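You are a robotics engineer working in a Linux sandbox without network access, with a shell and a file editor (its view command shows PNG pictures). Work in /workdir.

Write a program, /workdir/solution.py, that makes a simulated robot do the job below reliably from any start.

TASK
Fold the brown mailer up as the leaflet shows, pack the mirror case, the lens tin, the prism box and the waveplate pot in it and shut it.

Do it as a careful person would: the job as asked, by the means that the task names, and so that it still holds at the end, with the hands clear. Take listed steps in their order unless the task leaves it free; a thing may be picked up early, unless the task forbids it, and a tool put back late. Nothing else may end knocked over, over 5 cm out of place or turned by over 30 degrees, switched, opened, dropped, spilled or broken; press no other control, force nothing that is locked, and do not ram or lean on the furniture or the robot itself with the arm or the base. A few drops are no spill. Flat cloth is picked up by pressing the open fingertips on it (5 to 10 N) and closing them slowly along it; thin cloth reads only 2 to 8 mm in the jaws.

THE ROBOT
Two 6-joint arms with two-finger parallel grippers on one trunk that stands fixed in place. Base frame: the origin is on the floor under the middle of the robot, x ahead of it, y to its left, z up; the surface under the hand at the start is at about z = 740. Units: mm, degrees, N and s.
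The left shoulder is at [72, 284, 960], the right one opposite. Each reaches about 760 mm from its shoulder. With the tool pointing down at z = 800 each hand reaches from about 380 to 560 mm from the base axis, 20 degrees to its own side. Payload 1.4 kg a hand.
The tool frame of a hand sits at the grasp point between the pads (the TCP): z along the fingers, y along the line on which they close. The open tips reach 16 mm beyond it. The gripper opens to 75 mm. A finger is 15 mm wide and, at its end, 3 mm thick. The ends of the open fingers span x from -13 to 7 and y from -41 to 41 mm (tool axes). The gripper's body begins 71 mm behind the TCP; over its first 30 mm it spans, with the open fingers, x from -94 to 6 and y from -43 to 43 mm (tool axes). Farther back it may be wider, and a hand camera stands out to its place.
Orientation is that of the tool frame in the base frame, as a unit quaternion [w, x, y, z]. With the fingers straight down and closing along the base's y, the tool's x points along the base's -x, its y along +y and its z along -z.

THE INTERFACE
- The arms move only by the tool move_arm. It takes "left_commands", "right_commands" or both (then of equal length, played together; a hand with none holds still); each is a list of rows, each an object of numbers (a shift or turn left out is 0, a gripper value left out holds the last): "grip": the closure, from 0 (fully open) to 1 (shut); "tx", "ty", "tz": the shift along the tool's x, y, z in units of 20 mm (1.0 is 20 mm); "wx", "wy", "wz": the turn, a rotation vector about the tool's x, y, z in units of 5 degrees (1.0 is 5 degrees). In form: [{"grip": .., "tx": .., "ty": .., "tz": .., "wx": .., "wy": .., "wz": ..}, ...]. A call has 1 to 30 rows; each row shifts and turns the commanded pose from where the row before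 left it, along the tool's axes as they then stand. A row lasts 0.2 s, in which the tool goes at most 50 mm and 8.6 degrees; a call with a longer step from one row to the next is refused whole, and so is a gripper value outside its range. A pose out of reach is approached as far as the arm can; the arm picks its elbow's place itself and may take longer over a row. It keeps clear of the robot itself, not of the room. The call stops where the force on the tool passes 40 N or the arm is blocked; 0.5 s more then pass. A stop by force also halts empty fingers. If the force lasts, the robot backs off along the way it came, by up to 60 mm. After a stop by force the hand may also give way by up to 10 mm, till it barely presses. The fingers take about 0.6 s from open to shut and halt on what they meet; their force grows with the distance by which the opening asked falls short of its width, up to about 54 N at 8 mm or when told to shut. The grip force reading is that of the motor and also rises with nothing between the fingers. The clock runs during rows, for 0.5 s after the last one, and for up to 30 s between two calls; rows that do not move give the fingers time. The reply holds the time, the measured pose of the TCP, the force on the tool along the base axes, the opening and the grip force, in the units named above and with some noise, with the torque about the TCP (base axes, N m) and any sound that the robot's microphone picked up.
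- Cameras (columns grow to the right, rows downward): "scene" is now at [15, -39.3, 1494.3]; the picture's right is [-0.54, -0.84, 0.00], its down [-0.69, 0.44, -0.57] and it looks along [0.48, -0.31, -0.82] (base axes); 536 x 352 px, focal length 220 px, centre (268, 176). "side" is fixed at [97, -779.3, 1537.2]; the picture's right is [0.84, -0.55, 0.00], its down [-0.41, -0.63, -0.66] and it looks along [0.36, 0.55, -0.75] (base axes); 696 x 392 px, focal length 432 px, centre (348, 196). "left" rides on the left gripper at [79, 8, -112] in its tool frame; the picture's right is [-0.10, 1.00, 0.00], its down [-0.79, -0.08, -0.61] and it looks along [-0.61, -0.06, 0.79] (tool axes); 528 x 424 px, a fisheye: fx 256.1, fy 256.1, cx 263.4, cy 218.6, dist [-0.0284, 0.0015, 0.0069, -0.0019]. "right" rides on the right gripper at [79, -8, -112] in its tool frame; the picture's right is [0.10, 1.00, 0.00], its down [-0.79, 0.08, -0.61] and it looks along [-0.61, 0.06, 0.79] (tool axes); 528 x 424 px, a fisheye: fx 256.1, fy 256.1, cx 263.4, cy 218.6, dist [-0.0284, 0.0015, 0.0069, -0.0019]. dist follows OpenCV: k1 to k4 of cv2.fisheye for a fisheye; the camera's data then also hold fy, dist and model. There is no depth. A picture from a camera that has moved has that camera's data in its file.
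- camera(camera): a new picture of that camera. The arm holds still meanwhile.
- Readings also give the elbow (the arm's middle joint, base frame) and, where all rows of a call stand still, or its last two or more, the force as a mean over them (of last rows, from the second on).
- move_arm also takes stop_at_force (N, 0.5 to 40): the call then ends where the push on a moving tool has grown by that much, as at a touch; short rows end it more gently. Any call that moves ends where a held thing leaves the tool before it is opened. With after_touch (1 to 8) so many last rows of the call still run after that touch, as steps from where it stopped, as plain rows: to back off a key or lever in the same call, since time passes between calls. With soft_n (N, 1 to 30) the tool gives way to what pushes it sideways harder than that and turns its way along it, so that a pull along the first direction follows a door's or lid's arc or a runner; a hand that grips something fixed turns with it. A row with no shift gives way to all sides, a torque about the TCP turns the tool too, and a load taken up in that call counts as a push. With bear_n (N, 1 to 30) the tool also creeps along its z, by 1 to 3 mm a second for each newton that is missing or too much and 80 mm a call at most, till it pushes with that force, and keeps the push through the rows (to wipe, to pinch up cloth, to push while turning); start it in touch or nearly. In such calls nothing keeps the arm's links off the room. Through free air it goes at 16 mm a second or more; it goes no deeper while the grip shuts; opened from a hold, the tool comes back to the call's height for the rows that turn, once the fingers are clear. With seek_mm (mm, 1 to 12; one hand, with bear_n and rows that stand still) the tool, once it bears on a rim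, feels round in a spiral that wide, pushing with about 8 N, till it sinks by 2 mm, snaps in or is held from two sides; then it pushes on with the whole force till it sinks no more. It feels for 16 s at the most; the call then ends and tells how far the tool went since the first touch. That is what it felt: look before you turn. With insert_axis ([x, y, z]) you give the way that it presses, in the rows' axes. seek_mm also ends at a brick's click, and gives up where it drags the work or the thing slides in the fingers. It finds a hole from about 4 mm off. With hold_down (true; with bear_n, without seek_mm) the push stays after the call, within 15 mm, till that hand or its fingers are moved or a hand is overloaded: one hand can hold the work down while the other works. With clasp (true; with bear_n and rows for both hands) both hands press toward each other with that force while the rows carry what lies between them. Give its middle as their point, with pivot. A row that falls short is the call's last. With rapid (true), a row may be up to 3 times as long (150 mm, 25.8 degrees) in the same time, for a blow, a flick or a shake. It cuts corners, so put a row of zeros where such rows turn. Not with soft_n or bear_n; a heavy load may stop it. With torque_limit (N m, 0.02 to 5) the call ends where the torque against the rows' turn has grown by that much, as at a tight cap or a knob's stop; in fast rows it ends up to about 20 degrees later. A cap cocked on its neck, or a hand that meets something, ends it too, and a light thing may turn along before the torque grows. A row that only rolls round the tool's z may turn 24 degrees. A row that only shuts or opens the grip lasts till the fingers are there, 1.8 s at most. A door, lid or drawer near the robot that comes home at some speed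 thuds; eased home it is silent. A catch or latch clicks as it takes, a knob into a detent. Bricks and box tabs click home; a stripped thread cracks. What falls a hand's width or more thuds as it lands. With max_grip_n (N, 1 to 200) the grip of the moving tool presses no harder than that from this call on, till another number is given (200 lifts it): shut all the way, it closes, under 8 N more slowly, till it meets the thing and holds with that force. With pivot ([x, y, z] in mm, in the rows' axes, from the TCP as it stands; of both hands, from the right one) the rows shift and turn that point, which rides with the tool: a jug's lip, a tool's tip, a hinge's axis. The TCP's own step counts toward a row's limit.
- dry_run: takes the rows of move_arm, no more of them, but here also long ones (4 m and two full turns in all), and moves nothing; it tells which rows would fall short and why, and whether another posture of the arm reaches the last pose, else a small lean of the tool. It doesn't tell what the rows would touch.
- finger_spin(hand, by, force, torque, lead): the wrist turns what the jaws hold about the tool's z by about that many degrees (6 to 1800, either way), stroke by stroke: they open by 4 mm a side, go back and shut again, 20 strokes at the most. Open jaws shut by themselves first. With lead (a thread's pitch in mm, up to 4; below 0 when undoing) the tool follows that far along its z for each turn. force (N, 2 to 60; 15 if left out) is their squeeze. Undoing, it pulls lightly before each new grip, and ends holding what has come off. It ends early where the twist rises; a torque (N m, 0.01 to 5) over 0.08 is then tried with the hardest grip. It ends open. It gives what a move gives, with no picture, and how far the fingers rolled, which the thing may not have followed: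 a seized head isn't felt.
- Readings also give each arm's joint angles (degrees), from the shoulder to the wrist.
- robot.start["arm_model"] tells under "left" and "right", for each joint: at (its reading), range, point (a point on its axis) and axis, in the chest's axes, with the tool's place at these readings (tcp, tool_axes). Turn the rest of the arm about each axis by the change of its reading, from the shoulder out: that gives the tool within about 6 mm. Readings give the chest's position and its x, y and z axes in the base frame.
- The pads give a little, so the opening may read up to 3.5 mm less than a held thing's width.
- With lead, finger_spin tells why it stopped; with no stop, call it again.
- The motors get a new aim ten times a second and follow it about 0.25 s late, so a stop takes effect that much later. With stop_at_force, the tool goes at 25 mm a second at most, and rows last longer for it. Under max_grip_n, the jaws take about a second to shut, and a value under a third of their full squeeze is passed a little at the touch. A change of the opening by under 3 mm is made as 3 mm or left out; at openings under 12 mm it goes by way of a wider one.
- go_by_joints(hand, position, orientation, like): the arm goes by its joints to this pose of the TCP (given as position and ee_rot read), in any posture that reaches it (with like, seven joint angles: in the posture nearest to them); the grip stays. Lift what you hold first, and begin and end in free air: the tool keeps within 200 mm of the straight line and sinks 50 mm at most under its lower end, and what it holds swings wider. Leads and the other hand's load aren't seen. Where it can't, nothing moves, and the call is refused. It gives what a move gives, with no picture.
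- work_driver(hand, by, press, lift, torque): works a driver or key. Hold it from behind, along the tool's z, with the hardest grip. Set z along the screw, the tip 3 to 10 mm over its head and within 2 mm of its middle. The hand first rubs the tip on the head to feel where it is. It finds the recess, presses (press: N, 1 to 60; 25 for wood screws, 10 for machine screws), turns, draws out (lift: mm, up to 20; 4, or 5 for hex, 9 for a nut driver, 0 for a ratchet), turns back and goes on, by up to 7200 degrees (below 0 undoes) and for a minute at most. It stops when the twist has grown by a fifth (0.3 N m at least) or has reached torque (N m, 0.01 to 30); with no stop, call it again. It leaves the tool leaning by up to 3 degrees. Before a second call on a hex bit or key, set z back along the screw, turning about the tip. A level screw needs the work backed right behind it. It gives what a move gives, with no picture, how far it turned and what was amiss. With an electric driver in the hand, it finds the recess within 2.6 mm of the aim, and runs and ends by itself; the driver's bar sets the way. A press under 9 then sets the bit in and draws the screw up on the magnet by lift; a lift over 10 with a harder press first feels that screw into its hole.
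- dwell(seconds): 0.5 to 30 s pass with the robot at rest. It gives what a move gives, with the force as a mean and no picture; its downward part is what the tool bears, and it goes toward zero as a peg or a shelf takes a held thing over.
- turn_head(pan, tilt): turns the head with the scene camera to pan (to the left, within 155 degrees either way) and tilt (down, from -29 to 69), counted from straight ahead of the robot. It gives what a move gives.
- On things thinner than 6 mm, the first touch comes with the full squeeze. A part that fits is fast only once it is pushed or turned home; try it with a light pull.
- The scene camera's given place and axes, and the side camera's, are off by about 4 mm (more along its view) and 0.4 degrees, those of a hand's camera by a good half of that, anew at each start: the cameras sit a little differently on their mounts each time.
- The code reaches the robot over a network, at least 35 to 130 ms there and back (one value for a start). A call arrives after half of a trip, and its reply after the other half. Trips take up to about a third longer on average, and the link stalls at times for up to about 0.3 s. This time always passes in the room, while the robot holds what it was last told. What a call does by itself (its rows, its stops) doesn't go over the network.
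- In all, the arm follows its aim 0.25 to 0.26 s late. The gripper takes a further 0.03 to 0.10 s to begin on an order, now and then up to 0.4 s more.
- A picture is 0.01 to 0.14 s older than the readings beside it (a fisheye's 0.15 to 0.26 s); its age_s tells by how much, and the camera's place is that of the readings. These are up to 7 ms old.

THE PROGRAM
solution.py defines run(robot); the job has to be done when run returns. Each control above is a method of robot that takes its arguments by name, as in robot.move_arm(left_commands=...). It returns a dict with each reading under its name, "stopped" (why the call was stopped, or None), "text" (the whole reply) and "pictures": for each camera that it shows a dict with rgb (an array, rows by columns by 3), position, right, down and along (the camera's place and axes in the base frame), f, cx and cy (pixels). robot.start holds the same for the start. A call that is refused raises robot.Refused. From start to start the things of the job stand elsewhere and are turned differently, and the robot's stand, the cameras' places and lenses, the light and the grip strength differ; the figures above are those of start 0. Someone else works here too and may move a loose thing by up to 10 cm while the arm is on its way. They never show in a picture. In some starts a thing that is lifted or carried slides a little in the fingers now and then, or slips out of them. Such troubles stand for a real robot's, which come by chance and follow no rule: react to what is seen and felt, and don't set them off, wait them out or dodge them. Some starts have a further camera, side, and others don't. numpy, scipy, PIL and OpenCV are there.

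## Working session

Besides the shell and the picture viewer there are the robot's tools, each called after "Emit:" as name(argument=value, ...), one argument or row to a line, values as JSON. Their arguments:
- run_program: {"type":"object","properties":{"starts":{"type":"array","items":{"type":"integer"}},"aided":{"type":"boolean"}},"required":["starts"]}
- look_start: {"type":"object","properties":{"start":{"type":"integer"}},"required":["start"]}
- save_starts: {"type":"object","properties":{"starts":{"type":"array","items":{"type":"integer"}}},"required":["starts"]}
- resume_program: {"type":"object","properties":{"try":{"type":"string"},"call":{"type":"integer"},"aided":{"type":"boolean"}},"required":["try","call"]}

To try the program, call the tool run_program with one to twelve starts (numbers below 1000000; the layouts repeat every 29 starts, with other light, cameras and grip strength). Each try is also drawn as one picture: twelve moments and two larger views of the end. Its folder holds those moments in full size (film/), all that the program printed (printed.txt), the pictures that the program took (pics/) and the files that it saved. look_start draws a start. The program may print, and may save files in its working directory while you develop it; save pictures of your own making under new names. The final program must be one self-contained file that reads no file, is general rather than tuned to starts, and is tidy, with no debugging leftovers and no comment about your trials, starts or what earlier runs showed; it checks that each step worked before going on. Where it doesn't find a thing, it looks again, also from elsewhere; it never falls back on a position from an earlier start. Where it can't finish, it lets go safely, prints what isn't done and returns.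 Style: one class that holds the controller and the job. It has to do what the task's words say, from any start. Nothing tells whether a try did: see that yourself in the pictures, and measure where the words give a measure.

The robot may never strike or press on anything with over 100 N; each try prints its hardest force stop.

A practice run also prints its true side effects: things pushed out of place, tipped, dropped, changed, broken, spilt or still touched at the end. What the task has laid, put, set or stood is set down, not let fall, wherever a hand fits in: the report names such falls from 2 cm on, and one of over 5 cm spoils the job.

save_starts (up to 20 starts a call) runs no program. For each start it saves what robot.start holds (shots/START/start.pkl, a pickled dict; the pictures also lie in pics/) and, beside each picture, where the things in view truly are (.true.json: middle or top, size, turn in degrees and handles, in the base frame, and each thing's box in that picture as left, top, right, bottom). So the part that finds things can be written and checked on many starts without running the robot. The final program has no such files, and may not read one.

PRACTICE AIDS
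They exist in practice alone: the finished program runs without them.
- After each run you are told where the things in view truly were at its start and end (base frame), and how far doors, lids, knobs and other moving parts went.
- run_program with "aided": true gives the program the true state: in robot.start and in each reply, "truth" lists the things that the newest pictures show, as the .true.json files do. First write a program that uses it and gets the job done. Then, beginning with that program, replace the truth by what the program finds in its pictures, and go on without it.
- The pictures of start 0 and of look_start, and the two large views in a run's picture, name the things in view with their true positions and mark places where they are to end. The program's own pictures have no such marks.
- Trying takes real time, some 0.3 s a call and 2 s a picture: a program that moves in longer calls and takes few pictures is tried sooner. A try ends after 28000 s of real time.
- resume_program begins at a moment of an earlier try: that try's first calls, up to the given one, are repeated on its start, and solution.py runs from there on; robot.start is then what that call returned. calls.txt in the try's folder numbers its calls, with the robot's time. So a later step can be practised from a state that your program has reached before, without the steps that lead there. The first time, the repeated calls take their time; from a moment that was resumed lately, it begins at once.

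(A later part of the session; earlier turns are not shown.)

```bash
cd /workdir && cat src/f_job.py; cat dev/devx.py; cat mk.sh res.sh
```

```text
    # ------------------------------------------------------------------ laying the blank out

    def calibrate(self, views):
        """Learns the errors of the arms and of the scene camera from views of the flat blank. Tells whether it did."""
        self.lies.append([*self.mailer[:2, 3], yaw_of(self.mailer)])
        middle, known = apply(self.mailer, MIDDLE), len(self.views)
        start = self.mailer
        for hand in HANDS:
            out = -SIDE[hand]
            for x, y, z, heading, ahead, outward in views:
                point = (x, out * y + .5 * middle[1], z)
                heading = out * heading + .5 * np.degrees(np.arctan2(middle[1], 400))
                self.swing({hand: aim(point, lean(heading, ahead, out * outward), width=75)}, WORLD, still=2)
                self.view_blank(hand)
            self.home(hand)
        self.mailer = start
        self.locate()
        stayed = np.abs(self.mailer - start)[:2, 3].max() < 4 and abs(yaw_of(inverse(start) @ self.mailer)) < 1
        worked = stayed and all(sum(view[0] == hand for view in self.views[known:]) > 1 for hand in HANDS)
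        if not worked:
            del self.views[known:]
        self.fit_arms()
        if worked:
            self.mailer = self.placed
            self.eye_error += self.fit_mailer(*self.glance(), self.mailer, {}, {'camera': 1}).eye
        return worked

    def stroke(self, goal):
        """Plans as much of the way to a lie as two fingertips can slide the blank: their tracks on the table."""
        start = np.r_[apply(self.mailer, MIDDLE)[:2], yaw_of(self.mailer)]
        end = np.r_[apply(flat(*goal), MIDDLE)[:2], start[2] + wrap(goal[2] - start[2])]
        spots = np.array([(x, y, CARD + 1) for x in range(-220, 221, 20) for y in range(-110, 301, 20)
                          if abs(x) < (85 if y > 115 else 230 if abs(y) < 50 else 145)]) - MIDDLE
        apart = np.linalg.norm(spots[:, None] - spots, axis=-1)
        for share in (1, .7, .5, .35, .2):
            lies = np.linspace(start, start + share * (end - start), 6)
            tracks = np.array([apply(flat(*lie), spots) for lie in lies])
            strain = {}
            for hand in HANDS:
                distances = self.facing(hand, tracks)[1]
                fits = ((tracks[..., 0] > 305) & (distances > 245) & (distances < 535)).all(0)
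                strain[hand] = np.where(fits, np.maximum(distances.max(0) - 430, 0), np.inf)
            clear = (tracks[:, :, None, 1] - tracks[:, None, :, 1]).min(0) > 180
            merit = np.where(clear & (apart > 250), np.minimum(apart, 330) - .5 * (strain['left'][:, None] + strain['right']), -np.inf)
            if merit.max() > -np.inf:
                pair = np.unravel_index(merit.argmax(), merit.shape)
                return {hand: tracks[:, spot] for hand, spot in zip(HANDS, pair)}, flat(*lies[-1]) @ pose(np.negative(MIDDLE))
        raise RuntimeError('the mailer is out of reach')

    def slide(self, goal, press=6.):
        """Presses two fingertips on the flat blank and slides it toward a lie. Tells whether it has got there."""
        def arrived():
            return np.hypot(*self.mailer[:2, 3] - goal[:2]) < 14 and abs(wrap(goal[2] - yaw_of(self.mailer))) < 4.5

        def touching(hand, point, height=0., force=(0, 0, 0)):
            bearing, distance = self.facing(hand, point)
            return aim(point + (0, 0, height), turn(z=bearing) @ lean(0, -np.clip((distance - 380) / 5, 0, 30)), force, 0)

        if arrived():
            return True
        tracks, frame = self.stroke(goal)
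        paths = {hand: [touching(hand, point, 0, (.5 * press + .4) * along - (0, 0, press))
                        for point, along in zip(track, unit(np.gradient(track, axis=0)))] for hand, track in tracks.items()}
        self.swing({hand: touching(hand, track[0], 90) for hand, track in tracks.items()}, WORLD)
        self.move({hand: [touching(hand, track[0], 12)] for hand, track in tracks.items()}, WORLD)
        self.move({hand: [touching(hand, track[0]), touching(hand, track[0], 0, (0, 0, -press)), paths[hand][0]]
                   for hand, track in tracks.items()}, WORLD, mm=5)
        self.move({hand: path[1:-1] for hand, path in paths.items()}, WORLD, mm=12)
        self.guide({hand: path[-1:] for hand, path in paths.items()}, (1, 1, 0), WORLD, mm=12)
        self.move({hand: [touching(hand, track[-1], 0, (0, 0, -press))] for hand, track in tracks.items()}, WORLD)
        self.rise(*HANDS, height=90)
        self.mailer = frame
        self.home()
        self.locate(place=25)
        return arrived()

    def clear_table(self):
        """Finds the flat blank, chooses to which side its lid is to point and clears the room for that."""
        self.survey()
        self.insist('the hand cameras do not see the mailer', self.calibrate, FIRST_VIEWS)
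        self.first = min(HANDS, key=lambda hand: abs(wrap(SIDEWAYS[hand][2] - yaw_of(self.mailer))))
        self.find_things()
        self.table = self.bare_table()
        self.make_room(SIDEWAYS[self.first])

    def lay_out(self):
        """Slides the blank to the table's middle, with its lid to one side."""
        self.locate(place=25)
        self.insist('the mailer does not slide to the middle', self.slide, SIDEWAYS[self.first], tries=9)
        self.insist('the hand cameras do not see the mailer', self.calibrate, SECOND_VIEWS)

    # ------------------------------------------------------------------ the job

    @staticmethod
    def insist(trouble, step, *arguments, tries=3):
        """Repeats a step till it tells that it has worked."""
        if not any(step(*arguments) for _ in range(tries)):
            raise RuntimeError(trouble)

    def take_hold(self, worker):
        """Pins the mailer by its front wall with the other hand, for this hand to work on its side."""
        if self.holder != OTHER[worker]:
            self.release()
            worker, holder = self.assign(worker)
            self.locate(back_wall=5, front_wall=3, lid=2)
            self.insist('the front wall does not come between the fingers', self.pinch, holder)
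            self.holder = holder

    def release(self):
        if self.holder:
            self.unpinch(self.holder)
            self.withdraw(self.holder)
            self.holder = None

    def loosened(self):
        self.loosen_walls(self.first)
        self.locate(creases(front_wall=30, back_wall=0), creases(front_wall=0, back_wall=0), front_wall=15)
        return self.angles['front wall'] > 16

    def back_wall_stands(self):
        self.fold_back_wall(self.first)
        self.locate(*[creases(back_wall=angle, left_back_ear=-angle / 9, right_back_ear=-angle / 9) for angle in (86, 50, 8)],
                    front_wall=5, back_wall=10, lid=3)
        return self.angles['back wall'] > 78

    def front_wall_stands(self):
        self.fold_front_wall(self.first)
        self.home()
        self.locate(*[creases(front_wall=angle, left_front_ear=-angle / 9, right_front_ear=-angle / 9) for angle in (87, 20)],
                    front_wall=10, back_wall=5, lid=2)
        return self.angles['front wall'] > 74

    def loosen(self):
        self.insist('the front wall does not come off the table', self.loosened)

    def stand_back_wall(self):
        self.insist('the back wall does not stand', self.back_wall_stands)

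    def stand_front_wall(self):
        self.insist('the front wall does not stand', self.front_wall_stands)

    def turn_mailer(self):
        self.take_hold(self.first)
        self.carry(self.holder, UPRIGHT + (10, 0, 0))
        self.locate(place=6, back_wall=8, front_wall=2)

    def tuck_ears(self):
        for worker in (self.first, OTHER[self.first]):
            self.take_hold(worker)
            self.fold_ears(worker)
            self.angles.update({f'{worker} front ear': 90, f'{worker} back ear': 90})

    def side_is_raised(self, worker):
        self.take_hold(worker)
        self.raise_side(worker, self.holder)
        self.locate(*[{f'{worker} outer wall': angle} for angle in (40, 0)], place=6, back_wall=3, **{f'{worker} outer wall': 8})
        return self.angles[f'{worker} outer wall'] > 26

    def back_wall_is_square(self, worker):
        self.square_back_wall(worker)
        self.locate(creases(back_wall=88), {}, place=4, back_wall=5)
        return self.angles['back wall'] > 85

    def raise_sides(self):
        for worker in (OTHER[self.first], self.first):
            self.insist(f'the {worker} side does not rise', self.side_is_raised, worker)
        self.insist('the back wall does not stay upright', self.back_wall_is_square, worker)

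    def side_is_locked(self, worker):
        self.take_hold(worker)
        self.heard = ''
        self.roll_side(worker)
        self.withdraw(worker)
        if 'click' in self.heard:
            self.angles.update({f'{worker} outer wall': 90, f'{worker} wall top': 85, f'{worker} inner wall': 95,
                                'back wall': 89, 'front wall': 90})
        return 'click' in self.heard

    def roll_first(self):
        self.insist('a side wall does not click home', self.side_is_locked, self.first, tries=1)

    def roll_second(self):
        self.insist('a side wall does not click home', self.side_is_locked, OTHER[self.first], tries=1)
        self.locate(place=6, lid=3)
        self.carry(self.holder, UPRIGHT)
        self.release()
        self.locate(lid=4, left_wing=5, right_wing=5)

    def wing_is_folded(self, worker):
        worker, holder = self.assign(worker)
        self.hold(holder, (-42, -24, 5), lean(0, -14, -4), 19, lid=2)
        self.fold_wing(worker)
        self.rise(holder, height=130)
        self.withdraw(holder)
        self.locate(*[{f'{worker} wing': angle} for angle in (102, 60, 5)], lid=4, **{f'{worker} wing': 10})
        return self.angles[f'{worker} wing'] > 94

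    def fold_wings(self):
        for worker in (self.first, OTHER[self.first]):
            self.insist(f'the {worker} wing does not stay folded', self.wing_is_folded, worker)

    def flap_is_folded(self):
        worker, holder = self.assign(OTHER[self.first])
        self.hold_wall(holder)
        self.fold_tuck(worker)
        self.rise(holder, height=130)
        self.home()
        self.locate(creases(lid=-15, tuck_flap=55), {}, lid=6, tuck_flap=10)
        return self.angles['tuck flap'] > 35

    def fold_flap(self):
        self.insist('the tuck flap does not stay folded', self.flap_is_folded, tries=2)

    def is_packed(self, name):
        self.find_things()
        self.locate(lid=2, tuck_flap=3)
        if name in self.things and self.put_in(name):
            self.packed.append(name)
            del self.things[name]
            self.note('packed', thing=(name, apply(self.mailer, (SLOTS[name][0], SLOTS[name][2], 0))))
        return name in self.packed

    def pack(self):
        for name in SLOTS:
            self.insist(f'the {name} is not packed', self.is_packed, name, tries=5)
        self.home()
        self.locate(lid=3, tuck_flap=3, left_wing=6, right_wing=6)

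    def is_shut(self):
        worker, holder = self.assign('left')
        self.hold_wall(holder)
        self.shut_lid(worker)
        self.press_lid(worker)
        self.rise(holder, height=130)
        self.home()
        self.locate(creases(lid=90, tuck_flap=90), creases(lid=45, tuck_flap=60), {}, lid=8, tuck_flap=5)
        return self.angles['lid'] > 84

    def shut(self):
        self.insist('the lid does not stay shut', self.is_shut, tries=2)

    def steps(self):
        return [self.clear_table, self.lay_out, self.loosen, self.stand_back_wall, self.stand_front_wall, self.turn_mailer,
                self.tuck_ears, self.raise_sides, self.roll_first, self.roll_second, self.fold_wings, self.fold_flap,
                self.pack, self.shut]

import pickle, os
np.set_printoptions(precision=1, suppress=True, linewidth=200)
SHORT={'front wall':'FW','back wall':'BW','lid':'LID','tuck flap':'TK','left front ear':'LFE','right front ear':'RFE','left back ear':'LBE','right back ear':'RBE','left outer wall':'LO','left wall top':'LT','left inner wall':'LI','right outer wall':'RO','right wall top':'RT','right inner wall':'RI','left lid wing':'LW','right lid wing':'RW'}
def tidy(o): return re.sub(r'\[ +','[',re.sub(r' +',' ',o.replace('. ',' ').replace('.]',']').replace('-0 ','0 ').replace('-0]','0]')))
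class Dev(MailerPacker):
    side=1; gauge=np.eye(4)
    def __init__(s, robot, state=None):
        s.log=[]; s.calls=0; s.T={}; s.shown={}; s.lines=[]
        if state:
            s.holder=None; s.first='right'; s.__dict__.update(pickle.load(open(f'/workdir/{state}.pkl','rb'))); s.robot=robot; s.now=robot.start if 'left_position' in robot.start else s.now
        else: super().__init__(robot)
        s.lines=[]; s.take(robot.start)
    def say(s,o): s.lines.append(tidy(o))
    def remark(s,c,o):
        if c: s.say('  ! '+o)
    def take(s,r):
        s.T.update({t['name']:t for t in r.get('truth',[])})
    def call(s,name,**kw):
        r=super().call(name,**kw); s.calls+=1; s.take(r)
        for l in r['text'].split('\n'):
            if not l.startswith(('left_','right_','chest','head','clock','taken')) and 'allow a turn' not in l and 'stops so far' not in l and 'hardest press' not in l and l.strip(): s.say(f'   >> {s.calls} {l[:200]}')
        s.log.append(dict(name=name,call=s.calls,reply=r,now={k:v for k,v in s.now.items() if k not in('pictures','truth')},errors={h:a.errors.copy() for h,a in s.arms.items()},mailer=s.mailer.copy(),T=dict(s.T),angles=dict(s.angles),eye=s.eye_error.copy(),things=dict(s.things),clutter=s.clutter))
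        return r
    def keep(s,name):
        s.say(f'== state {name} call {s.calls}')
        pickle.dump({k:v for k,v in s.__dict__.items() if k not in ('robot','log')},open(f'{name}.pkl','wb'))
    def go(s,after=None,until=None):
        steps=s.steps(); names=[f.__name__ for f in steps]
        for f in steps[names.index(after)+1 if after else 0:names.index(until)+1 if until else None]: f(); s.keep(f.__name__)
    def save(s): pickle.dump(s.log,open('log.pkl','wb')); open('notes.txt','w').write('\n'.join(s.lines)+'\n')
    def pic(s,c='scene'):
        try: return s.look(c) if c in HANDS else s.call('camera',camera=c)
        except s.robot.Refused: return None
    def true_lie(s):
        m=s.T['brown mailer']; return [m['centre'][0],m['centre'][1],m['yaw']]
    def sync(s): s.mailer=flat(*s.true_lie())
    def ang(s): return {v:s.T['brown mailer '+k]['now'] for k,v in SHORT.items() if 'brown mailer '+k in s.T}
    def note(s,tag,*hands,frame=None,thing=None):
        o=f'{tag} #{s.calls}'; frame=s.work() if frame is None else frame
        if 'brown mailer' in s.T:
            m=s.T['brown mailer']; D=inverse(s.mailer)@s.gauge@flat(*s.true_lie()); o+=f' d={D[0,3]:.0f},{D[1,3]:.0f},{yaw_of(D):.0f}'+(f' tilt {m["tilt"]}' if m.get('tilt') else '')
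            for k,v in s.ang().items():
                if abs(v-s.shown.get(k,0))>1.5: o+=f' {k}={v:.0f}'; s.shown[k]=v
        if thing and thing[0] in s.T: t=s.T[thing[0]]; o+=f' true-est {apply(s.gauge,t["centre"])[:2]-thing[1][:2]} z{t["centre"][2]:.0f} yaw {t["yaw"]:.0f} tilt {t["tilt"]}'
        for h in hands:
            want=apply(inverse(frame)@s.true_chain(h,s.arms[h].joints)[0],(0,0,TIP)); tip=apply(inverse(frame)@s.tool(h),(0,0,TIP))
            o+=f' | {h[0]} {tip.round(0)} e{(tip-want).round(0)} F{(np.array(s.now[h+"_contact_force"])@frame[:3,:3]).round(0)} w{s.now[h+"_width"]:.1f}'
        s.say(o)
    def report(s,fits,fit,spreads):
        s.log and s.log[-1].setdefault('fits',[]).append((s.mailer.copy(),dict(s.angles),s.eye_error.copy(),spreads,fit.state))
        A=s.ang(); old=s.mailer; s.mailer=fit.state[0]
        s.note(f'  fit {fit.agrees:.2f}'+(' w'+'/'.join(str(f.wrong) for f in fits) if len(fits)>1 else '')+''.join(f" {v}~{fit.state[1].get(k,0):.0f}"+(f"({A[v]:.0f})" if v in A else '') for k,v in ((k.replace('lid wing','wing'),v) for k,v in SHORT.items()) if k in spreads)); s.mailer=old
    def view_blank(s,hand):
        n=len(s.views); before=s.arms[hand].errors.copy(); ok=super().view_blank(hand)
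        if not ok: s.say(f'  no view {hand}')
        return ok
    def calibrate(s,views):
        ok=super().calibrate(views); f=s.fit_arms(); r=f.fun[32+3*len(s.lies):].reshape(-1,6)
        if 'brown mailer' in s.T: s.gauge=s.mailer@inverse(flat(*s.true_lie()))
        s.say(f'cal {ok} {[a.errors[:6].round(1) for a in s.arms.values()]} eye {s.eye_error} gauge {(s.mailer[:2,3]-s.true_lie()[:2]).round() if "brown mailer" in s.T else ""} res mm {(np.linalg.norm(r[:,:3],axis=1)*.6).round(1)}'); return ok
def run(robot):
    global D
    D=None
    try: job(robot); print('DONE',D.calls)
    except Exception as e:
        import traceback; o=f'ABORT #{D.calls} {e!r} '+' '.join(f'{f.name}:{f.lineno}' for f in traceback.extract_tb(e.__traceback__)[2:]); print(o); D.say(o); D.pic('scene'); D.pic('side'); D.note('end')
    finally:
        if D is not None: D.save()
def dev(robot,state=None):
    global D
    D=Dev(robot,state); return D
#!/bin/bash
cd /workdir; cat src/[a-y]_*.py dev/devx.py "$@" > solution.py; python3 -m py_compile solution.py; date
#!/bin/bash
# ./res.sh RUN STATE [UNTIL] : builds a solution.py that goes on after a kept state
cd /workdir; R=$(ls -d runs/$1*); U=None; [ -n "$3" ] && U="'$3'"
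echo "def job(robot): dev(robot,'$R/$2').go('$2',$U)" > dev/res.py; ./mk.sh dev/res.py; echo $R; grep "== state $2 " $R/notes.txt
```

```bash
cd /workdir && cat src/d_see.py src/e_things.py
```

```text
    # ------------------------------------------------------------------ the scene camera

    def glance(self):
        """A picture from the scene camera, with the camera's true pose."""
        picture = self.call('camera', camera='scene')['pictures']['scene']
        return picture, camera_pose(picture) @ shift(self.eye_error)

    def hidden(self, camera, low, shape, step):
        """The part of a top view of the table that the robot hides."""
        mask = np.zeros(shape, np.uint8)
        mask[:, :max(0, int((cast(camera, np.array(PLATE))[0] - low[0]) / step))] = 1
        for hand in HANDS:
            for *point, radius in self.spheres(hand, self.read_joints(hand)):
                scale = (camera[2, 3] - TABLE) / (camera[2, 3] - point[2])
                middle = ((cast(camera, np.array(point)) - low) / step).round().astype(int)
                cv2.circle(mask, middle.tolist(), int((radius + 12) * scale / step), 1, -1)
        return mask > 0

    def card_view(self, picture, camera, low, size, step):
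        """A top view of how much each spot looks like brown card, and where it shows either card or table."""
        image = top_view(picture, camera, low, size, step)
        light = image.mean(-1)
        seen = (light > 12) & ~self.hidden(camera, low, light.shape, step)
        warmth = (image[..., 0] - image[..., 2]) / (image[..., 0] + image[..., 2])
        lit = seen & (light > .6 * np.percentile(light[seen], 70))
        rough = warmth - np.percentile(warmth[lit], 30)
        table = lit & ~grow(blur(rough, 4 / step) > .1, 12 / step) & (rough > -.1)
        local = [blur(values * table, 50 / step) / (blur(table, 50 / step) + 1e-6) for values in (warmth, light)]
        warmth -= local[0]
        card = np.clip(warmth / np.median(warmth[lit & (warmth > .1)]), 0, 1)
        for x, y, radius in self.clutter + [(*place[:2], 45) for place in self.things.values()]:
            rows, columns = np.ogrid[:len(seen), :len(seen[0])]
            seen &= np.hypot(low[0] + step * columns - x, low[1] + step * rows - y) > radius
        dark = blur(light, 2 / step) < .66 * local[1]
        return card, seen & ~grow(dark & ~grow(card > .6, 3 / step), 3 / step)

    @staticmethod
    def silhouette(camera, frame, angles, low, shape, step):
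        """The mailer as the camera sees it against the table, in a top view."""
        mask = np.zeros((shape[0] * 3, shape[1] * 3), np.uint8)
        for corners in panel_corners(angles):
            fill(mask, (cast(camera, apply(frame, corners)) - low) / step * 3 + 1, 255)
        return cv2.resize(mask, shape[::-1], interpolation=cv2.INTER_AREA) / np.float32(255)

    def search_mailer(self, picture, camera, angles, yaws):
        """The mailer's rough frame, anywhere on the table, at one of these yaws."""
        low, step = np.array([-200., -900.]), 6.
        card, seen = self.card_view(picture, camera, low, (1300, 1800), step)
        evidence, middle, best = ((2 * card - 1) * seen).astype(np.float32), apply(self.mailer, MIDDLE)[:2], []
        for yaw in yaws:
            frame = flat(*middle, yaw) @ pose(np.negative(MIDDLE))
            template = self.silhouette(camera, frame, angles, middle - 390, (130, 130), step)
            _, score, _, corner = cv2.minMaxLoc(cv2.matchTemplate(evidence, template, cv2.TM_CCORR))
            best.append((score, *(frame[:2, 3] + low + np.multiply(corner, step) + 390 - middle), yaw))
        return flat(*max(best)[1:])

    def fit_mailer(self, picture, camera, mailer, angles, spreads):
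        """Fits the mailer's silhouette from a frame and angles on. spreads names what may change: creases,
        'place' or the 'camera'. The result tells how much of the outline agrees with the card that is seen.
        """
        step, low = 2., mailer[:2, 3] + 40 * mailer[:2, 1] - 380
        card, seen = self.card_view(picture, camera, low, (760, 760), step)
        measured = [name for name in spreads if name in PANELS]
        spread = np.r_[np.full(3, spreads.get('place', 0.)), np.multiply((4, 4, 6, .4, .4, .4), spreads.get('camera', 0.)),
                       [spreads[name] for name in measured], 1]
        nudges = np.r_[1, 1, .4, 1, 1, 3, .08, .08, .3, [.4 if name in ('back wall', 'lid') else 1.5 for name in measured], 0]
        free = np.flatnonzero(spread)

        def state(values):
            changed = {name: angles.get(name, 0) + value for name, value in zip(measured, values[9:])}
            return mailer @ shift([*values[:2], 0, 0, 0, values[2]]), {**angles, **changed}

        def drawn(values):
            frame, folds = state(values)
            return self.silhouette(camera, inverse(camera @ shift(values[3:9]) @ inverse(camera)) @ frame, folds,
                                   low, card.shape, step)

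        def missed(values, sigma):
            model = drawn(values)
            edge = np.hypot(*np.gradient(blur(model, 1), step))
            return model, edge, blur((card - blur(model, 1) - values[-1] * edge) * seen, sigma)

        def cost(values, miss, limit):
            return limit ** 2 * np.arctan((miss / limit) ** 2).sum() + ((values[free] / spread[free]) ** 2).sum()

        values = np.zeros(len(spread))
        for sigma, limit in [(8, 1), (8, 1), (5, .5), (5, .5), (3, .3), (2, .3), (1.5, .2), (1, .2), (1, .2)]:
            model, edge, miss = missed(values, sigma)
            changes = [(drawn(values + nudges * (np.arange(len(values)) == i)) - model) / nudges[i] for i in free[:-1]]
            slopes = np.array([blur(blur(change, 1) * seen, sigma) for change in changes] + [blur(edge * seen, sigma)])
            slopes, prior = slopes.reshape(len(free), -1), 1 / spread[free] ** 2
            weighted = slopes / (1 + (miss.ravel() / limit) ** 4)
            stride = np.zeros(len(values))
            stride[free] = np.linalg.solve(weighted @ slopes.T + np.diag(prior), weighted @ miss.ravel() - prior * values[free])
            values = min((values + share * stride for share in (0, .3, 1, 1.8)),
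                         key=lambda tried: cost(tried, missed(tried, sigma)[2], limit))
        model = drawn(values) > .5
        wrong = (model != (card > .5)) & seen
        rim = grow(model, 5) & grow(~model, 5) & seen
        return SimpleNamespace(state=state(values), eye=values[3:9], agrees=1 - wrong[rim].mean(), wrong=wrong.sum())

    def locate(self, *outcomes, **spreads):
        """Finds the mailer again, and tells whether it lies where it did.

        The outcomes are sets of angles that its creases may have by now. The spreads name the
        creases to be measured, with how many degrees they may be off those.
        """
        spreads = {'place': 10, **creases(**spreads)}
        guesses = [{**self.angles, **outcome} for outcome in outcomes or [{}]]
        for _ in range(2):
            picture, camera = self.glance()
            fits = [self.fit_mailer(picture, camera, self.mailer, angles, spreads) for angles in guesses]
            if max(fit.agrees for fit in fits) < .86:
                yaws = yaw_of(self.mailer) + np.arange(-40, 41, 4)
                fits += [self.fit_mailer(picture, camera, self.search_mailer(picture, camera, angles, yaws), angles, spreads)
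                         for angles in guesses]
            fit = min(fits, key=lambda fit: fit.wrong)
            self.report(fits, fit, spreads)
            if fit.agrees > .76:
                change = inverse(self.mailer) @ fit.state[0]
                self.mailer, self.angles = fit.state
                return np.hypot(*change[:2, 3]) < 14 and abs(yaw_of(change)) < 5
        raise RuntimeError('the mailer is not to be seen as it should be')

    def survey(self):
        """Finds the flat blank, and what else on the table looks like card."""
        self.call('turn_head', pan=0, tilt=60)
        self.home()
        picture, camera = self.glance()
        self.mailer = self.search_mailer(picture, camera, {}, range(0, 360, 4))
        self.locate(place=20)
        card, seen = self.card_view(picture, camera, MAP_LOW, MAP_SIZE, MAP_STEP)
        blank = grow(self.silhouette(camera, self.mailer, {}, MAP_LOW, card.shape, MAP_STEP) > 0, 12 / MAP_STEP)
        count, patches = cv2.connectedComponents(((card > .5) & seen & ~blank).astype(np.uint8))
        for patch in range(1, count):
            (x, y), radius = cv2.minEnclosingCircle(np.argwhere(patches == patch)[:, ::-1].astype(np.float32))
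            x, y = MAP_LOW + MAP_STEP * np.array([x, y])
            if x > 600 and abs(y) < 450 and radius > 3:
                self.clutter.append((x, y, MAP_STEP * radius + 8))

    # ------------------------------------------------------------------ the things

    @staticmethod
    def match_thing(picture, camera, name, middle, reach, step, taken=(), level=TABLE):
        """The best match for a thing within reach of a middle and away from taken places: score, [x, y, yaw]."""
        low, level = np.subtract(middle, reach + 40), level + HEIGHT
        image = np.log(blur(top_view(picture, camera, low, [2 * reach + 80] * 2, step, level), .7))
        image -= blur(image, SHADE / step)
        drift = cast(camera, np.array([*middle, level - HEIGHT]), level) - middle
        length, width, is_round = THINGS[name][:3]
        yaws = np.arange(0, 90 if length == width else 180, 15 if is_round or reach > 150 else 5)
        templates = [thing_template(name, yaw, drift, step) for yaw in yaws]
        scores = np.array([cv2.matchTemplate(image, template, cv2.TM_CCOEFF_NORMED) for template in templates])
        low = low + step * (len(templates[0]) - 1) / 2
        x, y = np.meshgrid(*[start + step * np.arange(count) for start, count in zip(low, scores.shape[:0:-1])])
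        allowed = (x > 170) & (x < 780)
        for place in taken:
            allowed &= np.hypot(x - place[0], y - place[1]) > 36
        best = np.array(np.unravel_index((scores * allowed).argmax(), scores.shape))
        peak, between = scores[tuple(best)], np.zeros(3)
        for axis, offset in enumerate(np.eye(3, dtype=int)):
            before, after = (scores[tuple((best + sign * offset) % scores.shape)] for sign in (-1, 1))
            between[axis] = np.clip((after - before) / (2 * max(2 * peak - before - after, 1e-6)), -.5, .5)
        yaw, row, column = best + between
        return peak, np.array([low[0] + step * column, low[1] + step * row, yaw * yaws[1]])

    def match_things(self, picture, camera, names, taken=()):
        """Searches the whole table for these things. Gives the score and the place of each."""
        taken, found = list(taken), {}
        while len(found) < len(names):
            matches = []
            for name in set(names) - set(found):
                for y in (-350, 350):
                    place = self.match_thing(picture, camera, name, np.array([480, y]), 350, 3., taken)[1]
                    matches.append((*self.match_thing(picture, camera, name, place[:2], 8, 1.5, taken), name))
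            score, place, name = max(matches, key=lambda match: match[0])
            found[name] = score, place
            taken.append(place)
        return found

    def find_things(self):
        """Looks over the table for the things that are not packed; one that the arms may hide is sought again."""
        names = [name for name in THINGS if name not in self.packed]
        taken = apply(self.mailer, [(x, y, 0) for x in range(-75, 76, 30) for y in range(-45, 46, 30)]) if self.angles else []
        self.home()
        found = self.match_things(*self.glance(), names, taken)
        if min(score for score, _ in found.values()) < .62:
            self.swing({hand: aim((250, -SIDE[hand] * 230, 1000), lean(SIDE[hand] * 20, -15)) for hand in HANDS}, WORLD)
            again = self.match_things(*self.glance(), names, taken)
            found = {name: max(found[name], again[name], key=lambda match: match[0]) for name in names}
            self.home()
        self.things = {name: place for name, (score, place) in found.items() if score > .55}
        self.note('things %s' % [round(float(score), 2) for name, (score, place) in found.items()])

    @staticmethod
    def holding(place, heading, pitch, height, width=None):
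        """The waypoint of a hand round a thing, leant back by a pitch, with its fingertips at a height."""
        return aim((*place[:2], TABLE + height), turn(z=heading) @ lean(0, -pitch), width=width)

    def grasp(self, hand, name, place, pitches):
        """The best heading and pitch at which a hand takes a thing at a place, or None."""
        length, width, is_round = THINGS[name][:3]
        bearing = self.facing(hand, place)[0]
        turns = np.arange(0, 360, 15 if is_round else 90 if length == width else 180)
        headings = sorted(wrap(turns + (0 if is_round else place[2] - bearing)), key=abs) + bearing
        others = [footprint(other, lie).astype(np.float32) for other, lie in self.things.items() if other != name]
        for pitch in pitches:
            for heading in headings:
                fingers = [place[:2] + along * polar(heading) + across * (width / 2 + 14) * polar(heading + 90)
                           for along in (-10, 0, 10) for across in (-1, 1)]
                if (all(cv2.pointPolygonTest(other, finger.tolist(), True) < -7 for other in others for finger in fingers)
                        and all(self.reaches(hand, self.holding(place, heading, pitch, height)) for height in (7, 90))):
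                    return heading, pitch
        return None

    def pick(self, hand, name, pitches):
        """Looks at a thing from close by and lifts it a little. Gives the heading and the pitch, or None."""
        width, place, moved = THINGS[name][1], self.things[name], np.inf
        for _ in range(4):
            grasp = self.grasp(hand, name, place, pitches)
            if grasp is None:
                return None
            if moved < 25:
                break
            self.swing({hand: self.holding(place, *grasp, 90, 75)}, WORLD, still=1)
            others = [lie for other, lie in self.things.items() if other != name]
            score, seen = self.match_thing(*self.look(hand), name, place[:2], 30, 1., others)
            self.note(f'see {name} {score:.2f} {seen - place}', thing=(name, seen))
            if score < .48:
                return None
            moved, place = np.hypot(*(seen - place)[:2]), seen
        self.things[name] = place
        self.move({hand: [self.holding(place, *grasp, 40, min(75, width + 24))]}, WORLD)
        self.guide({hand: [self.holding(place, *grasp, 28)]}, (1, 1, 1), WORLD)
        self.move({hand: [self.holding(place, *grasp, 8)]}, WORLD, mm=10, still=1)
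        self.note('down', hand, frame=WORLD)
        if self.tool(hand)[2] @ (0, 0, TIP, 1) < TABLE + 15:
            self.move({hand: [self.holding(place, *grasp, 8, 0)]}, WORLD, still=3)
            self.carrying = True
            if self.holds(hand, name) and self.move({hand: [self.holding(place, *grasp, 36)]}, WORLD, mm=15):
                return grasp
        self.let_go(hand, width)
        return None

    def holds(self, hand, name):
        return abs(self.now[hand + '_width'] - THINGS[name][1] + 1.5) < 5

    def let_go(self, hand, width):
        """Opens a hand a little wider than a thing and lifts it straight up."""
        self.carrying = False
        here = self.true_chain(hand, self.arms[hand].joints)[0]
        self.move({hand: [aim(apply(here, (0, 0, TIP)), here[:3, :3], width=width + 7)]}, WORLD, still=3)
        self.rise(hand, height=40)

    def crowded(self, goal):
        """The part of the table's map that the mailer and the low hands sweep, on the way to this lie and after."""
        start = np.r_[apply(self.mailer, MIDDLE)[:2], yaw_of(self.mailer)]
        end = np.r_[apply(flat(*goal), MIDDLE)[:2], start[2] + wrap(goal[2] - start[2])]
        blank = np.concatenate(panel_corners({}))
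        shapes = [apply(flat(*lie) @ pose(np.negative(MIDDLE)), blank) for lie in np.linspace(start, end, 12)]
        shapes.append(apply(flat(*goal), [(x, y, 0) for x in (-110, 110) for y in (-230, 410)]))
        shapes.append(apply(flat(*UPRIGHT), [(x, y, 0) for x in (-350, 350) for y in (-30, 100)]))
        shapes.append(apply(flat(*UPRIGHT), np.c_[260 * polar(np.arange(0, 360, 15)).T, np.zeros(24)]))
        mask = np.zeros(self.table.shape, np.uint8)
        for shape in shapes:
            fill(mask, (shape[:, :2] - MAP_LOW) / MAP_STEP)
        return mask > 0

    def bare_table(self):
        """The part of the table's map where a thing can be set down."""
        picture, camera = self.glance()
        light = np.log(blur(top_view(picture, camera, MAP_LOW, MAP_SIZE, MAP_STEP).mean(-1), 1.5))
        blank = grow(self.silhouette(camera, self.mailer, {}, MAP_LOW, light.shape, MAP_STEP) > 0, 20 / MAP_STEP)
        rough = (np.hypot(*np.gradient(light, MAP_STEP)) > .006).astype(np.uint8)
        rough = cv2.morphologyEx(rough, cv2.MORPH_OPEN, np.ones((2, 2), np.uint8)) | self.hidden(camera, MAP_LOW, light.shape, MAP_STEP)
        for place in self.things.values():
            cv2.circle(rough, ((place[:2] - MAP_LOW) / MAP_STEP).astype(int).tolist(), int(64 / MAP_STEP), 0, -1)
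        patches = cv2.connectedComponents((~grow((rough > 0) & ~blank, 40 / MAP_STEP)).astype(np.uint8))[1]
        return patches == np.bincount(patches[blank])[1:].argmax() + 1

    def nearer_hand(self, name):
        return min(HANDS, key=lambda hand: self.facing(hand, self.things[name])[1])

    def is_ready(self, name, crowded):
        """Whether a thing lies out of the way, where a hand can take it as it is to be packed."""
        place = self.things[name]
        column, row = ((place[:2] - MAP_LOW) / MAP_STEP).astype(int)
        return (not grow(crowded, 36 / MAP_STEP)[row, column]
                and self.grasp(self.nearer_hand(name), name, place, [SLOTS[name][3]]) is not None)

    def set_aside(self, name, crowded):
        """Moves a thing to the nearest bare spot that is out of the way and in easy reach."""
        hand = self.nearer_hand(name)
        spots = MAP_LOW + MAP_STEP * np.argwhere(self.table & ~grow(crowded, 50 / MAP_STEP))[::7, ::-1]
        for other, place in self.things.items():
            spots = spots[(other == name) | (np.hypot(*(spots - place[:2]).T) > 90)]
        distances = self.facing(hand, spots)[1]
        costs = np.hypot(*(spots - self.things[name][:2]).T) + 3 * np.maximum(np.abs(distances - 390) - 60, 0)
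        for spot in spots[np.argsort(costs)[:300:3]]:
            place = np.r_[spot, self.facing(hand, spot)[0]]
            final = self.grasp(hand, name, place, [SLOTS[name][3]])
            if final is not None:
                break
        else:
            raise RuntimeError(f'there is no room for the {name}')
        grasp = self.pick(hand, name, [15, 25, 35, 45])
        if grasp is None:
            return
        path = [self.holding(place, final[0], grasp[1], height) for height in (36, 12)]
        if self.move({hand: path}, WORLD, mm=25):
            self.move({hand: [self.holding(place, final[0], grasp[1], 6)]}, WORLD, mm=4, still=1)
        self.let_go(hand, THINGS[name][1])
        self.rise(hand, height=90)

    def make_room(self, goal):
        """Sets aside the things that are in the way of the folding or hard to reach."""
        for _ in range(12):
            crowded = self.crowded(goal)
            waiting = [name for name in self.things if not self.is_ready(name, crowded)]
            if not waiting:
                return
            self.set_aside(waiting[0], crowded)
            self.find_things()
        raise RuntimeError(f'the {waiting[0]} is still in the way')

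    def put_in(self, name):
        """Takes a thing from the table and sets it down in its place in the mailer. Tells whether it got there."""
        hand, (x, entry, y, pitch) = self.nearer_hand(name), SLOTS[name]
        self.side, beside = 1, SIDE[hand] * 190

        def placing(x, y, height):
            return aim((x, y, height), lean(90, 0, -pitch))

        if self.pick(hand, name, [pitch]) is None:
            return False
        placed = (self.move({hand: [placing(beside, -25, 36)]}, mm=30) and self.holds(hand, name)
                  and self.move({hand: [placing(beside, -25, 92), placing(x, -25, 92), placing(x, entry, 45)]}, mm=25))
        if placed:
            self.guide({hand: [placing(x, entry, 38)]}, (1, 1, 0))
            self.move({hand: [placing(x, entry, 16), placing(x, y, 16), placing(x, y, 9)]}, mm=6, still=1)
            self.note('placed', hand)
            placed = self.holds(hand, name)
        self.let_go(hand, THINGS[name][1])
        if abs(self.tip(hand)[0]) < 150:
            self.move({hand: [placing(self.tip(hand)[0], -25, 100), placing(beside, -25, 110)]})
        return placed
```

```bash
cd /workdir && cat runs/058_start0/notes.txt
```

```text
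 fit 0.95 #4 d=3,2,0
 fit 0.95 #23 d=3,1,0
cal True [array([-0.2, -0.5, 0.9, 1.3, 0.6, -2.5]), array([1.2, 0.5, -0.7, 1.8, 0.5, -1.9])] eye [-0.9 13 -2.6 0.3 -0.3 -0.1] gauge [-9 5] res mm [0.4 0.6 0.4 0.9 0.5 0.5 0.9 0.2]
things [0.89, 0.84, 0.84, 0.75] #26 d=-0,0,0
see lens tin 0.71 [-2.1 2.2 0.2] #29 d=-0,0,0 true-est [2.4 1.1] z749 yaw -129 tilt 0
guide [2 3 0] #31 d=-0,0,0 | l [362 215 27] e[-4 2 -1] F[0 -1 0] w72.0
down #32 d=-0,0,0 | l [348 124 747] e[-1 -3 -1] F[0 0 1] w72.0
things [0.87, 0.84, 0.81, 0.77] #41 d=-0,0,0
see mirror case 0.80 [0 1.5 -0.1] #43 d=-0,0,0 true-est [-0.4 0.1] z749 yaw -21 tilt 0
guide [-1 1 -2] #45 d=-0,0,0 | l [390 59 31] e[-2 -1 3] F[0 -1 1] w75.0
down #46 d=-0,0,0 | l [505 138 751] e[0 -2 3] F[0 0 1] w75.0
things [0.87, 0.81, 0.77, 0.77] #55 d=-0,0,0
== state clear_table call 55
 fit 0.95 #56 d=0,1,0
guide [4 -2 0] #63 d=157,154,-55 | l [403 91 4] e[-32 54 0] F[-6 9 10] w0.0 | r [164 243 3] e[2 5 -1] F[-3 -1 7] w0.0
 fit 0.94 w7868/433 #67 d=0,1,-0
guide [2 -11 0] #73 d=24,39,-31 | l [213 185 7] e[4 4 3] F[-3 2 7] w0.0 | r [-89 5 3] e[4 13 -1] F[2 -1 5] w0.0
 fit 0.95 #77 d=-1,1,-1
guide [12 7 0] #83 d=1,1,-10 | l [-36 205 4] e[6 2 0] F[0 -1 5] w0.0 | r [20 -124 3] e[-29 -9 -1] F[-2 0 9] w0.0
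 fit 0.96 #87 d=-1,1,-0
 fit 0.96 #106 d=-1,1,-0
cal True [array([0.1, 0.5, 1 , 1.3, 0.6, -2.3]), array([0.7, 0.6, 0.4, 1.7, 0.7, -2.2])] eye [0 16 -3.5 0.3 -0.2 0 ] gauge [-12 2] res mm [0.4 1 0.3 1.1 0.2 0.4 1.2 0.4 0.6 1.2 1 0.4 1.2 1.3 1.3 0.5]
== state lay_out call 107
 fit 0.95 #111 d=-0,0,0
edge #114 d=-0,0,0 | r [-36 -116 5] e[-1 -2 0] F[0 -7 2] w30.4
lift #115 d=-0,0,0 tilt 3 BW=3 | r [-36 -116 15] e[-1 -3 -3] F[1 -8 -2] w30.4
lift #116 d=-0,0,0 tilt 7 FW=2 BW=7 | r [-36 -115 29] e[-1 -3 -2] F[0 -9 -1] w30.4
lift #117 d=-1,2,0 tilt 14 FW=5 BW=13 | r [-36 -109 54] e[-1 -3 -2] F[0 -8 -1] w30.4
lift #118 d=-1,5,0 tilt 22 BW=22 | r [-36 -99 81] e[-1 -2 0] F[-2 -9 2] w30.4
lift #119 d=-0,6,0 tilt 25 FW=7 BW=25 | r [-36 -94 91] e[-1 -3 -2] F[-2 -10 2] w30.4
hook #122 d=-0,17,0 tilt 40 FW=15 BW=40 | r [-36 -55 112] e[-1 6 7] F[-1 -2 0] w0.0
 fit 0.85 w1336/1310/1348/1311 FW~30(9) #126 d=-4,3,-1 tilt 13 FW=9 BW=13
== state loosen call 126
 fit 0.94 FW~23(9) BW~12(12) #131 d=-1,1,-0
BW 130 #134 d=-1,1,0 BW=127 LID=-4 | l [2 31 52] e[2 -7 10] F[-3 3 6] w0.0
BW max #137 d=-1,1,0 BW=145 LID=0 LBE=-21 RBE=-21 | l [2 16 39] e[2 -8 10] F[-1 2 9] w0.0
BW rest #139 d=-1,-1,0 BW=85 LBE=-9 RBE=-9
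 fit 0.92 w596/10650/11441 FW~11(9) BW~87(85) LID~-1(1) #140 d=-1,-0,-0
== state stand_back_wall call 140
 fit 0.93 BW~87(85) #144 d=0,-1,-0
FW max #148 d=1,2,1 FW=145 LFE=-23 RFE=-23 | r [9 -24 34] e[-1 -2 2] F[-1 -6 8] w0.0 | l [-28 5 5] e[1 0 0] F[-1 0 20] w0.0
FW rest #150 d=1,2,1 FW=86 LFE=-10
 fit 0.91 w667/830 FW~86(86) BW~86(84) LID~-2(1) #152 d=-1,-1,0
== state stand_front_wall call 152
 fit 0.91 FW~86(86) BW~86(84) LID~-1(1) #153 d=-1,-0,0
pinch #156 d=-1,1,0 FW=88 BW=83 RFE=-10 | l [-67 -66 34] e[1 1 -1] F[-2 1 0] w2.2
 fit 0.87 FW~86(88) BW~85(83) #158 d=-1,-2,0
 fit 0.92 FW~87(89) BW~82(79) #161 d=-1,-2,0 BW=79
== state turn_mailer call 161
back ear #165 d=-1,-2,0 BW=75 RBE=148 | r [69 41 30] e[-1 5 4] F[1 -1 2] w0.0
front ear #169 d=-1,-2,0 RFE=151 RBE=88 | r [73 -44 24] e[1 -9 -2] F[0 0 1] w0.0
 fit 0.93 FW~87(86) BW~76(75) LID~1(1) #175 d=-1,-1,0 FW=86 RFE=90
pinch #178 d=-1,0,0 FW=89 | r [-69 -66 34] e[-1 1 -1] F[0 -1 2] w2.2
 fit 0.92 FW~87(89) BW~76(74) #180 d=-2,-2,0
back ear #184 d=-2,-2,0 LBE=147 | l [70 43 31] e[-1 6 5] F[0 -1 0] w0.0
front ear #188 d=-1,-2,0 LFE=154 LBE=88 | l [73 -43 25] e[2 -8 -1] F[0 1 1] w0.0
== state tuck_ears call 189
under #192 d=-2,0,0 tilt 12 FW=78 LFE=92 | l [235 -17 5] e[2 -2 -1] F[2 1 0] w0.0 | r [-67 -65 60] e[1 -2 -2] F[0 0 -1] w2.2
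down #193 d=-3,4,-1 FW=88 LO=10 LT=6 LI=5 | l [231 -11 24] e[2 -1 1] F[2 0 -1] w0.0 | r [-62 -63 35] e[6 4 0] F[1 1 18] w2.2
O up #194 d=-3,3,-1 LO=85 | l [116 -11 106] e[0 -1 0] F[1 0 -1] w0.0
 fit 0.93 w553/563 BW~77(75) LO~38(39) #196 d=-2,-2,0 LO=39 LT=1 LI=1
 fit 0.94 FW~87(87) BW~76(75) LID~2(1) #201 d=-1,-1,0
pinch #204 d=-1,-1,0 | l [-70 -67 35] e[-2 0 0] F[-2 0 2] w2.2
 fit 0.93 FW~87(89) BW~75(75) #206 d=-1,0,-0
under #209 d=0,-1,0 tilt 12 FW=77 | r [236 -14 3] e[3 1 -3] F[1 2 -1] w0.0 | l [-69 -65 62] e[-1 -2 0] F[1 1 0] w2.2
down #210 d=2,1,1 FW=88 RO=9 RT=5 RI=4 | r [231 -12 22] e[3 -2 -1] F[1 -1 0] w0.0 | l [-65 -64 36] e[3 3 1] F[1 1 17] w2.2
O up #211 d=1,1,1 RO=85 | r [115 -10 105] e[-1 0 -1] F[0 1 -1] w0.0
 fit 0.94 w539/510 BW~75(75) RO~39(39) #213 d=-1,-1,0 RO=39 RT=1 RI=1
nudge #215 d=-1,-1,0 RW=3 | r [130 70 108] e[2 0 -4] F[1 3 -1] w0.0
 fit 0.90 w775/769 BW~87(75) #218 d=-2,-0,0
== state raise_sides call 218
T #222 d=-2,-0,0 BW=86 RBE=89 RO=87 RT=94 RI=14 | r [102 -5 52] e[1 -4 -4] F[0 0 4] w56.0
I #223 d=-2,-0,0 RO=89 RT=98 RI=52 | r [90 -2 15] e[-3 1 2] F[1 -1 2] w39.6
pinch #225 d=-2,-0,0 RT=74 RI=106 | r [105 -1 16] e[1 2 -1] F[0 1 0] w9.2
 >> 226 heard: click, click
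drag #226 d=-2,-0,0 RT=83 RI=97 | r [103 1 8] e[-2 4 0] F[0 0 17] w9.2
== state roll_first call 229
 fit 0.92 FW~90(88) BW~89(88) LID~1(1) #234 d=-1,-2,-0
pinch #237 d=-1,-1,0 | r [-69 -67 34] e[-1 0 -1] F[0 0 1] w2.2
 fit 0.90 FW~90(89) BW~89(88) #239 d=-2,-0,0
T #243 d=-2,-0,0 LO=83 LT=93 LI=12 | l [103 -6 53] e[2 -4 -3] F[1 1 4] w56.0
I #244 d=-2,-0,0 LFE=90 LBE=90 LO=89 LT=98 LI=49 | l [92 -3 18] e[-1 0 5] F[1 -1 3] w41.2
 >> 245 stopped in row 3 (left hand): the held thing left the tool; the commanded pose is now the measured one
pinch #248 d=-1,1,0 LT=70 LI=110 | l [107 -2 18] e[2 1 1] F[1 1 0] w9.2
 >> 249 heard: click, click
drag #249 d=-1,1,0 LT=84 LI=97 | l [104 -2 6] e[-1 1 -2] F[-1 1 17] w9.2
 fit 0.90 LID~3(1) #253 d=-1,-2,1 BW=89
 fit 0.92 LID~3(1) LW~0(0) RW~3(1) #260 d=-1,-3,-1
== state roll_second call 260
 fit 0.91 LID~4(1) #264 d=-2,-4,-1
wing max #268 d=-3,-3,1 LID=-8 RW=172 | r [63 68 101] e[3 1 -3] F[0 -1 0] w0.0
 fit 0.92 w666/710/2151 LID~1(-1) RW~103(103) #272 d=-1,-4,0 LID=-1 RW=103
 fit 0.91 LID~2(-1) #277 d=-2,-5,0
wing max #281 d=-2,-4,0 LID=-9 LW=172 | l [60 69 107] e[-1 2 3] F[-1 -2 0] w0.0
 fit 0.90 w748/832/2069 LID~0(-1) LW~102(103) #285 d=-2,-2,0 LID=-1 LW=103
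== state fold_wings call 285
 fit 0.90 LID~0(-1) #289 d=-1,-2,0
tuck grip #292 d=-1,-2,0 | l [19 68 225] e[-1 0 -2] F[0 1 0] w2.0
tuck max #293 d=-1,-2,-1 LID=-37 TK=107 | l [21 131 172] e[1 1 2] F[1 -2 5] w2.0
 fit 0.90 w735/509 LID~-9(-16) TK~44(56) #299 d=-1,-5,0 LID=-16 TK=56
== state fold_flap call 299
things [0.87, 0.81, 0.77, 0.76] #301 d=-1,-5,-0
 fit 0.90 LID~-10(-16) TK~46(56) #302 d=-2,-5,-1
see prism box 0.79 [2 -3.9 1.5] #304 d=-2,-5,-1 true-est [-0.8 2.5] z749 yaw 87 tilt 0
guide [2 1 2] #306 d=-2,-5,-1 | r [501 -145 26] e[1 -3 -2] F[0 1 1] w64.0
down #307 d=-2,-5,-1 | r [250 -502 747] e[-4 0 -1] F[-2 2 5] w63.6
guide [-1 1 0] #312 d=-2,-5,-1 | r [-24 21 34] e[2 -2 -4] F[1 -2 0] w39.2
placed #313 d=-2,-5,-1 | r [-24 26 8] e[2 -3 -1] F[1 -2 3] w39.2
packed #316 d=-2,-5,-1 true-est [-3.2 -0.8] z752 yaw -179 tilt 0
things [0.89, 0.81, 0.78] #318 d=-2,-5,-1
 fit 0.93 LID~-11(-16) TK~49(56) #319 d=-1,-4,-0
see waveplate pot 0.57 [3.6 -2 -0.8] #321 d=-1,-4,0 true-est [-1.2 -0.5] z749 yaw -146 tilt 0
guide [1 0 2] #323 d=-1,-4,0 | r [553 0 26] e[0 -1 -2] F[0 0 0] w66.0
down #324 d=-1,-4,0 | r [392 -554 748] e[-2 -2 0] F[0 0 1] w66.0
guide [-2 1 0] #329 d=-1,-4,0 | r [29 26 33] e[3 -1 -5] F[0 -1 0] w40.4
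placed #330 d=-1,-4,0 | r [28 31 8] e[2 -2 -1] F[0 -1 2] w40.4
packed #333 d=-2,-4,0 true-est [-1.4 0.5] z752 yaw -108 tilt 0
things [0.81, 0.78] #335 d=-2,-4,-0
 fit 0.91 LID~-12(-16) TK~52(56) #336 d=-2,-5,-0
see mirror case 0.80 [3.9 1 -0.4] #338 d=-2,-5,0 true-est [-4.9 0.6] z749 yaw 13 tilt 0
guide [-1 1 -1] #340 d=-2,-5,0 | l [-400 143 30] e[1 1 2] F[0 1 2] w75.0
down #341 d=-2,-5,0 | l [526 402 749] e[0 -1 1] F[2 0 0] w75.0
guide [-1 1 0] #346 d=-1,-5,1 RW=100 | l [34 -27 38] e[1 -1 0] F[0 0 0] w51.0
placed #347 d=-1,-5,1 | l [33 -25 11] e[0 -2 2] F[-1 0 2] w51.0
packed #350 d=-1,-5,1 RW=94 true-est [-5.7 -0.3] z752 yaw -1 tilt 0
things [0.81] #352 d=-1,-5,1
 fit 0.95 LID~-13(-16) TK~54(56) #353 d=-1,-3,1
see lens tin 0.65 [2.6 1.8 0.6] #355 d=-1,-3,1 true-est [-4.2 -1 ] z749 yaw -80 tilt 0
guide [1 0 1] #357 d=-1,-3,1 | l [-422 30 27] e[1 -1 -1] F[0 0 1] w72.0
down #358 d=-1,-3,1 | l [419 422 748] e[0 -1 0] F[0 0 1] w72.0
guide [0 1 0] #363 d=-1,-3,1 | l [-34 -30 38] e[0 -2 0] F[0 1 1] w46.2
placed #364 d=-1,-3,1 | l [-36 -31 10] e[-2 -5 1] F[-2 -1 3] w46.2
packed #367 d=-1,-3,1 true-est [-7.3 0.1] z752 yaw -100 tilt 0
 fit 0.93 LID~-14(-16) TK~56(56) LW~102(102) RW~103(94) #369 d=-2,-5,1
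== state pack call 369
 ! swing right gap 4 wanted 1 lifts (0, 0)
 fit 0.95 LID~-14(-16) #373 d=-2,-3,1
guide [0 6 2] #377 d=-2,-3,1 BW=91 LID=-5 | l [-5 39 181] e[1 -7 -2] F[1 -3 -1] w75.0
guide [0 5 3] #378 d=-2,-3,1 LID=16 | l [-7 -4 177] e[-1 -4 -4] F[-1 3 -1] w75.0
guide [0 -6 3] #380 d=-2,-3,1 LID=42 | l [-8 -45 154] e[-1 8 -3] F[0 4 0] w75.0
guide [0 2 0] #382 d=-2,-3,1 LID=45 | l [-5 -44 155] e[1 -4 0] F[1 -2 1] w52.0
guide [0 4 3] #383 d=-2,-3,1 LID=47 TK=76 | l [-5 -39 135] e[1 -5 -4] F[-2 2 2] w52.0
guide [0 7 4] #384 d=-2,-3,1 LID=49 TK=95 | l [-4 -32 123] e[3 -8 -5] F[-1 -2 3] w52.2
guide [0 12 9] #386 d=-2,-3,1 LID=52 TK=112 | l [-3 -25 110] e[3 -14 -10] F[0 -5 2] w52.2
guide [0 12 10] #387 d=-2,-3,1 LID=62 TK=115 | l [-3 -29 95] e[3 -14 -11] F[-2 -2 2] w52.4
guide [0 11 11] #388 d=-2,-3,1 LID=71 | l [-2 -33 81] e[5 -11 -11] F[-1 -3 2] w52.4
pressed #391 d=-2,-3,1 LID=91 TK=88 | l [3 -55 63] e[3 -5 -5] F[1 -1 7] w0.0
 fit 0.94 w239/260/7417 LID~90(91) TK~90(88) #395 d=-1,2,1
== state shut call 395
```

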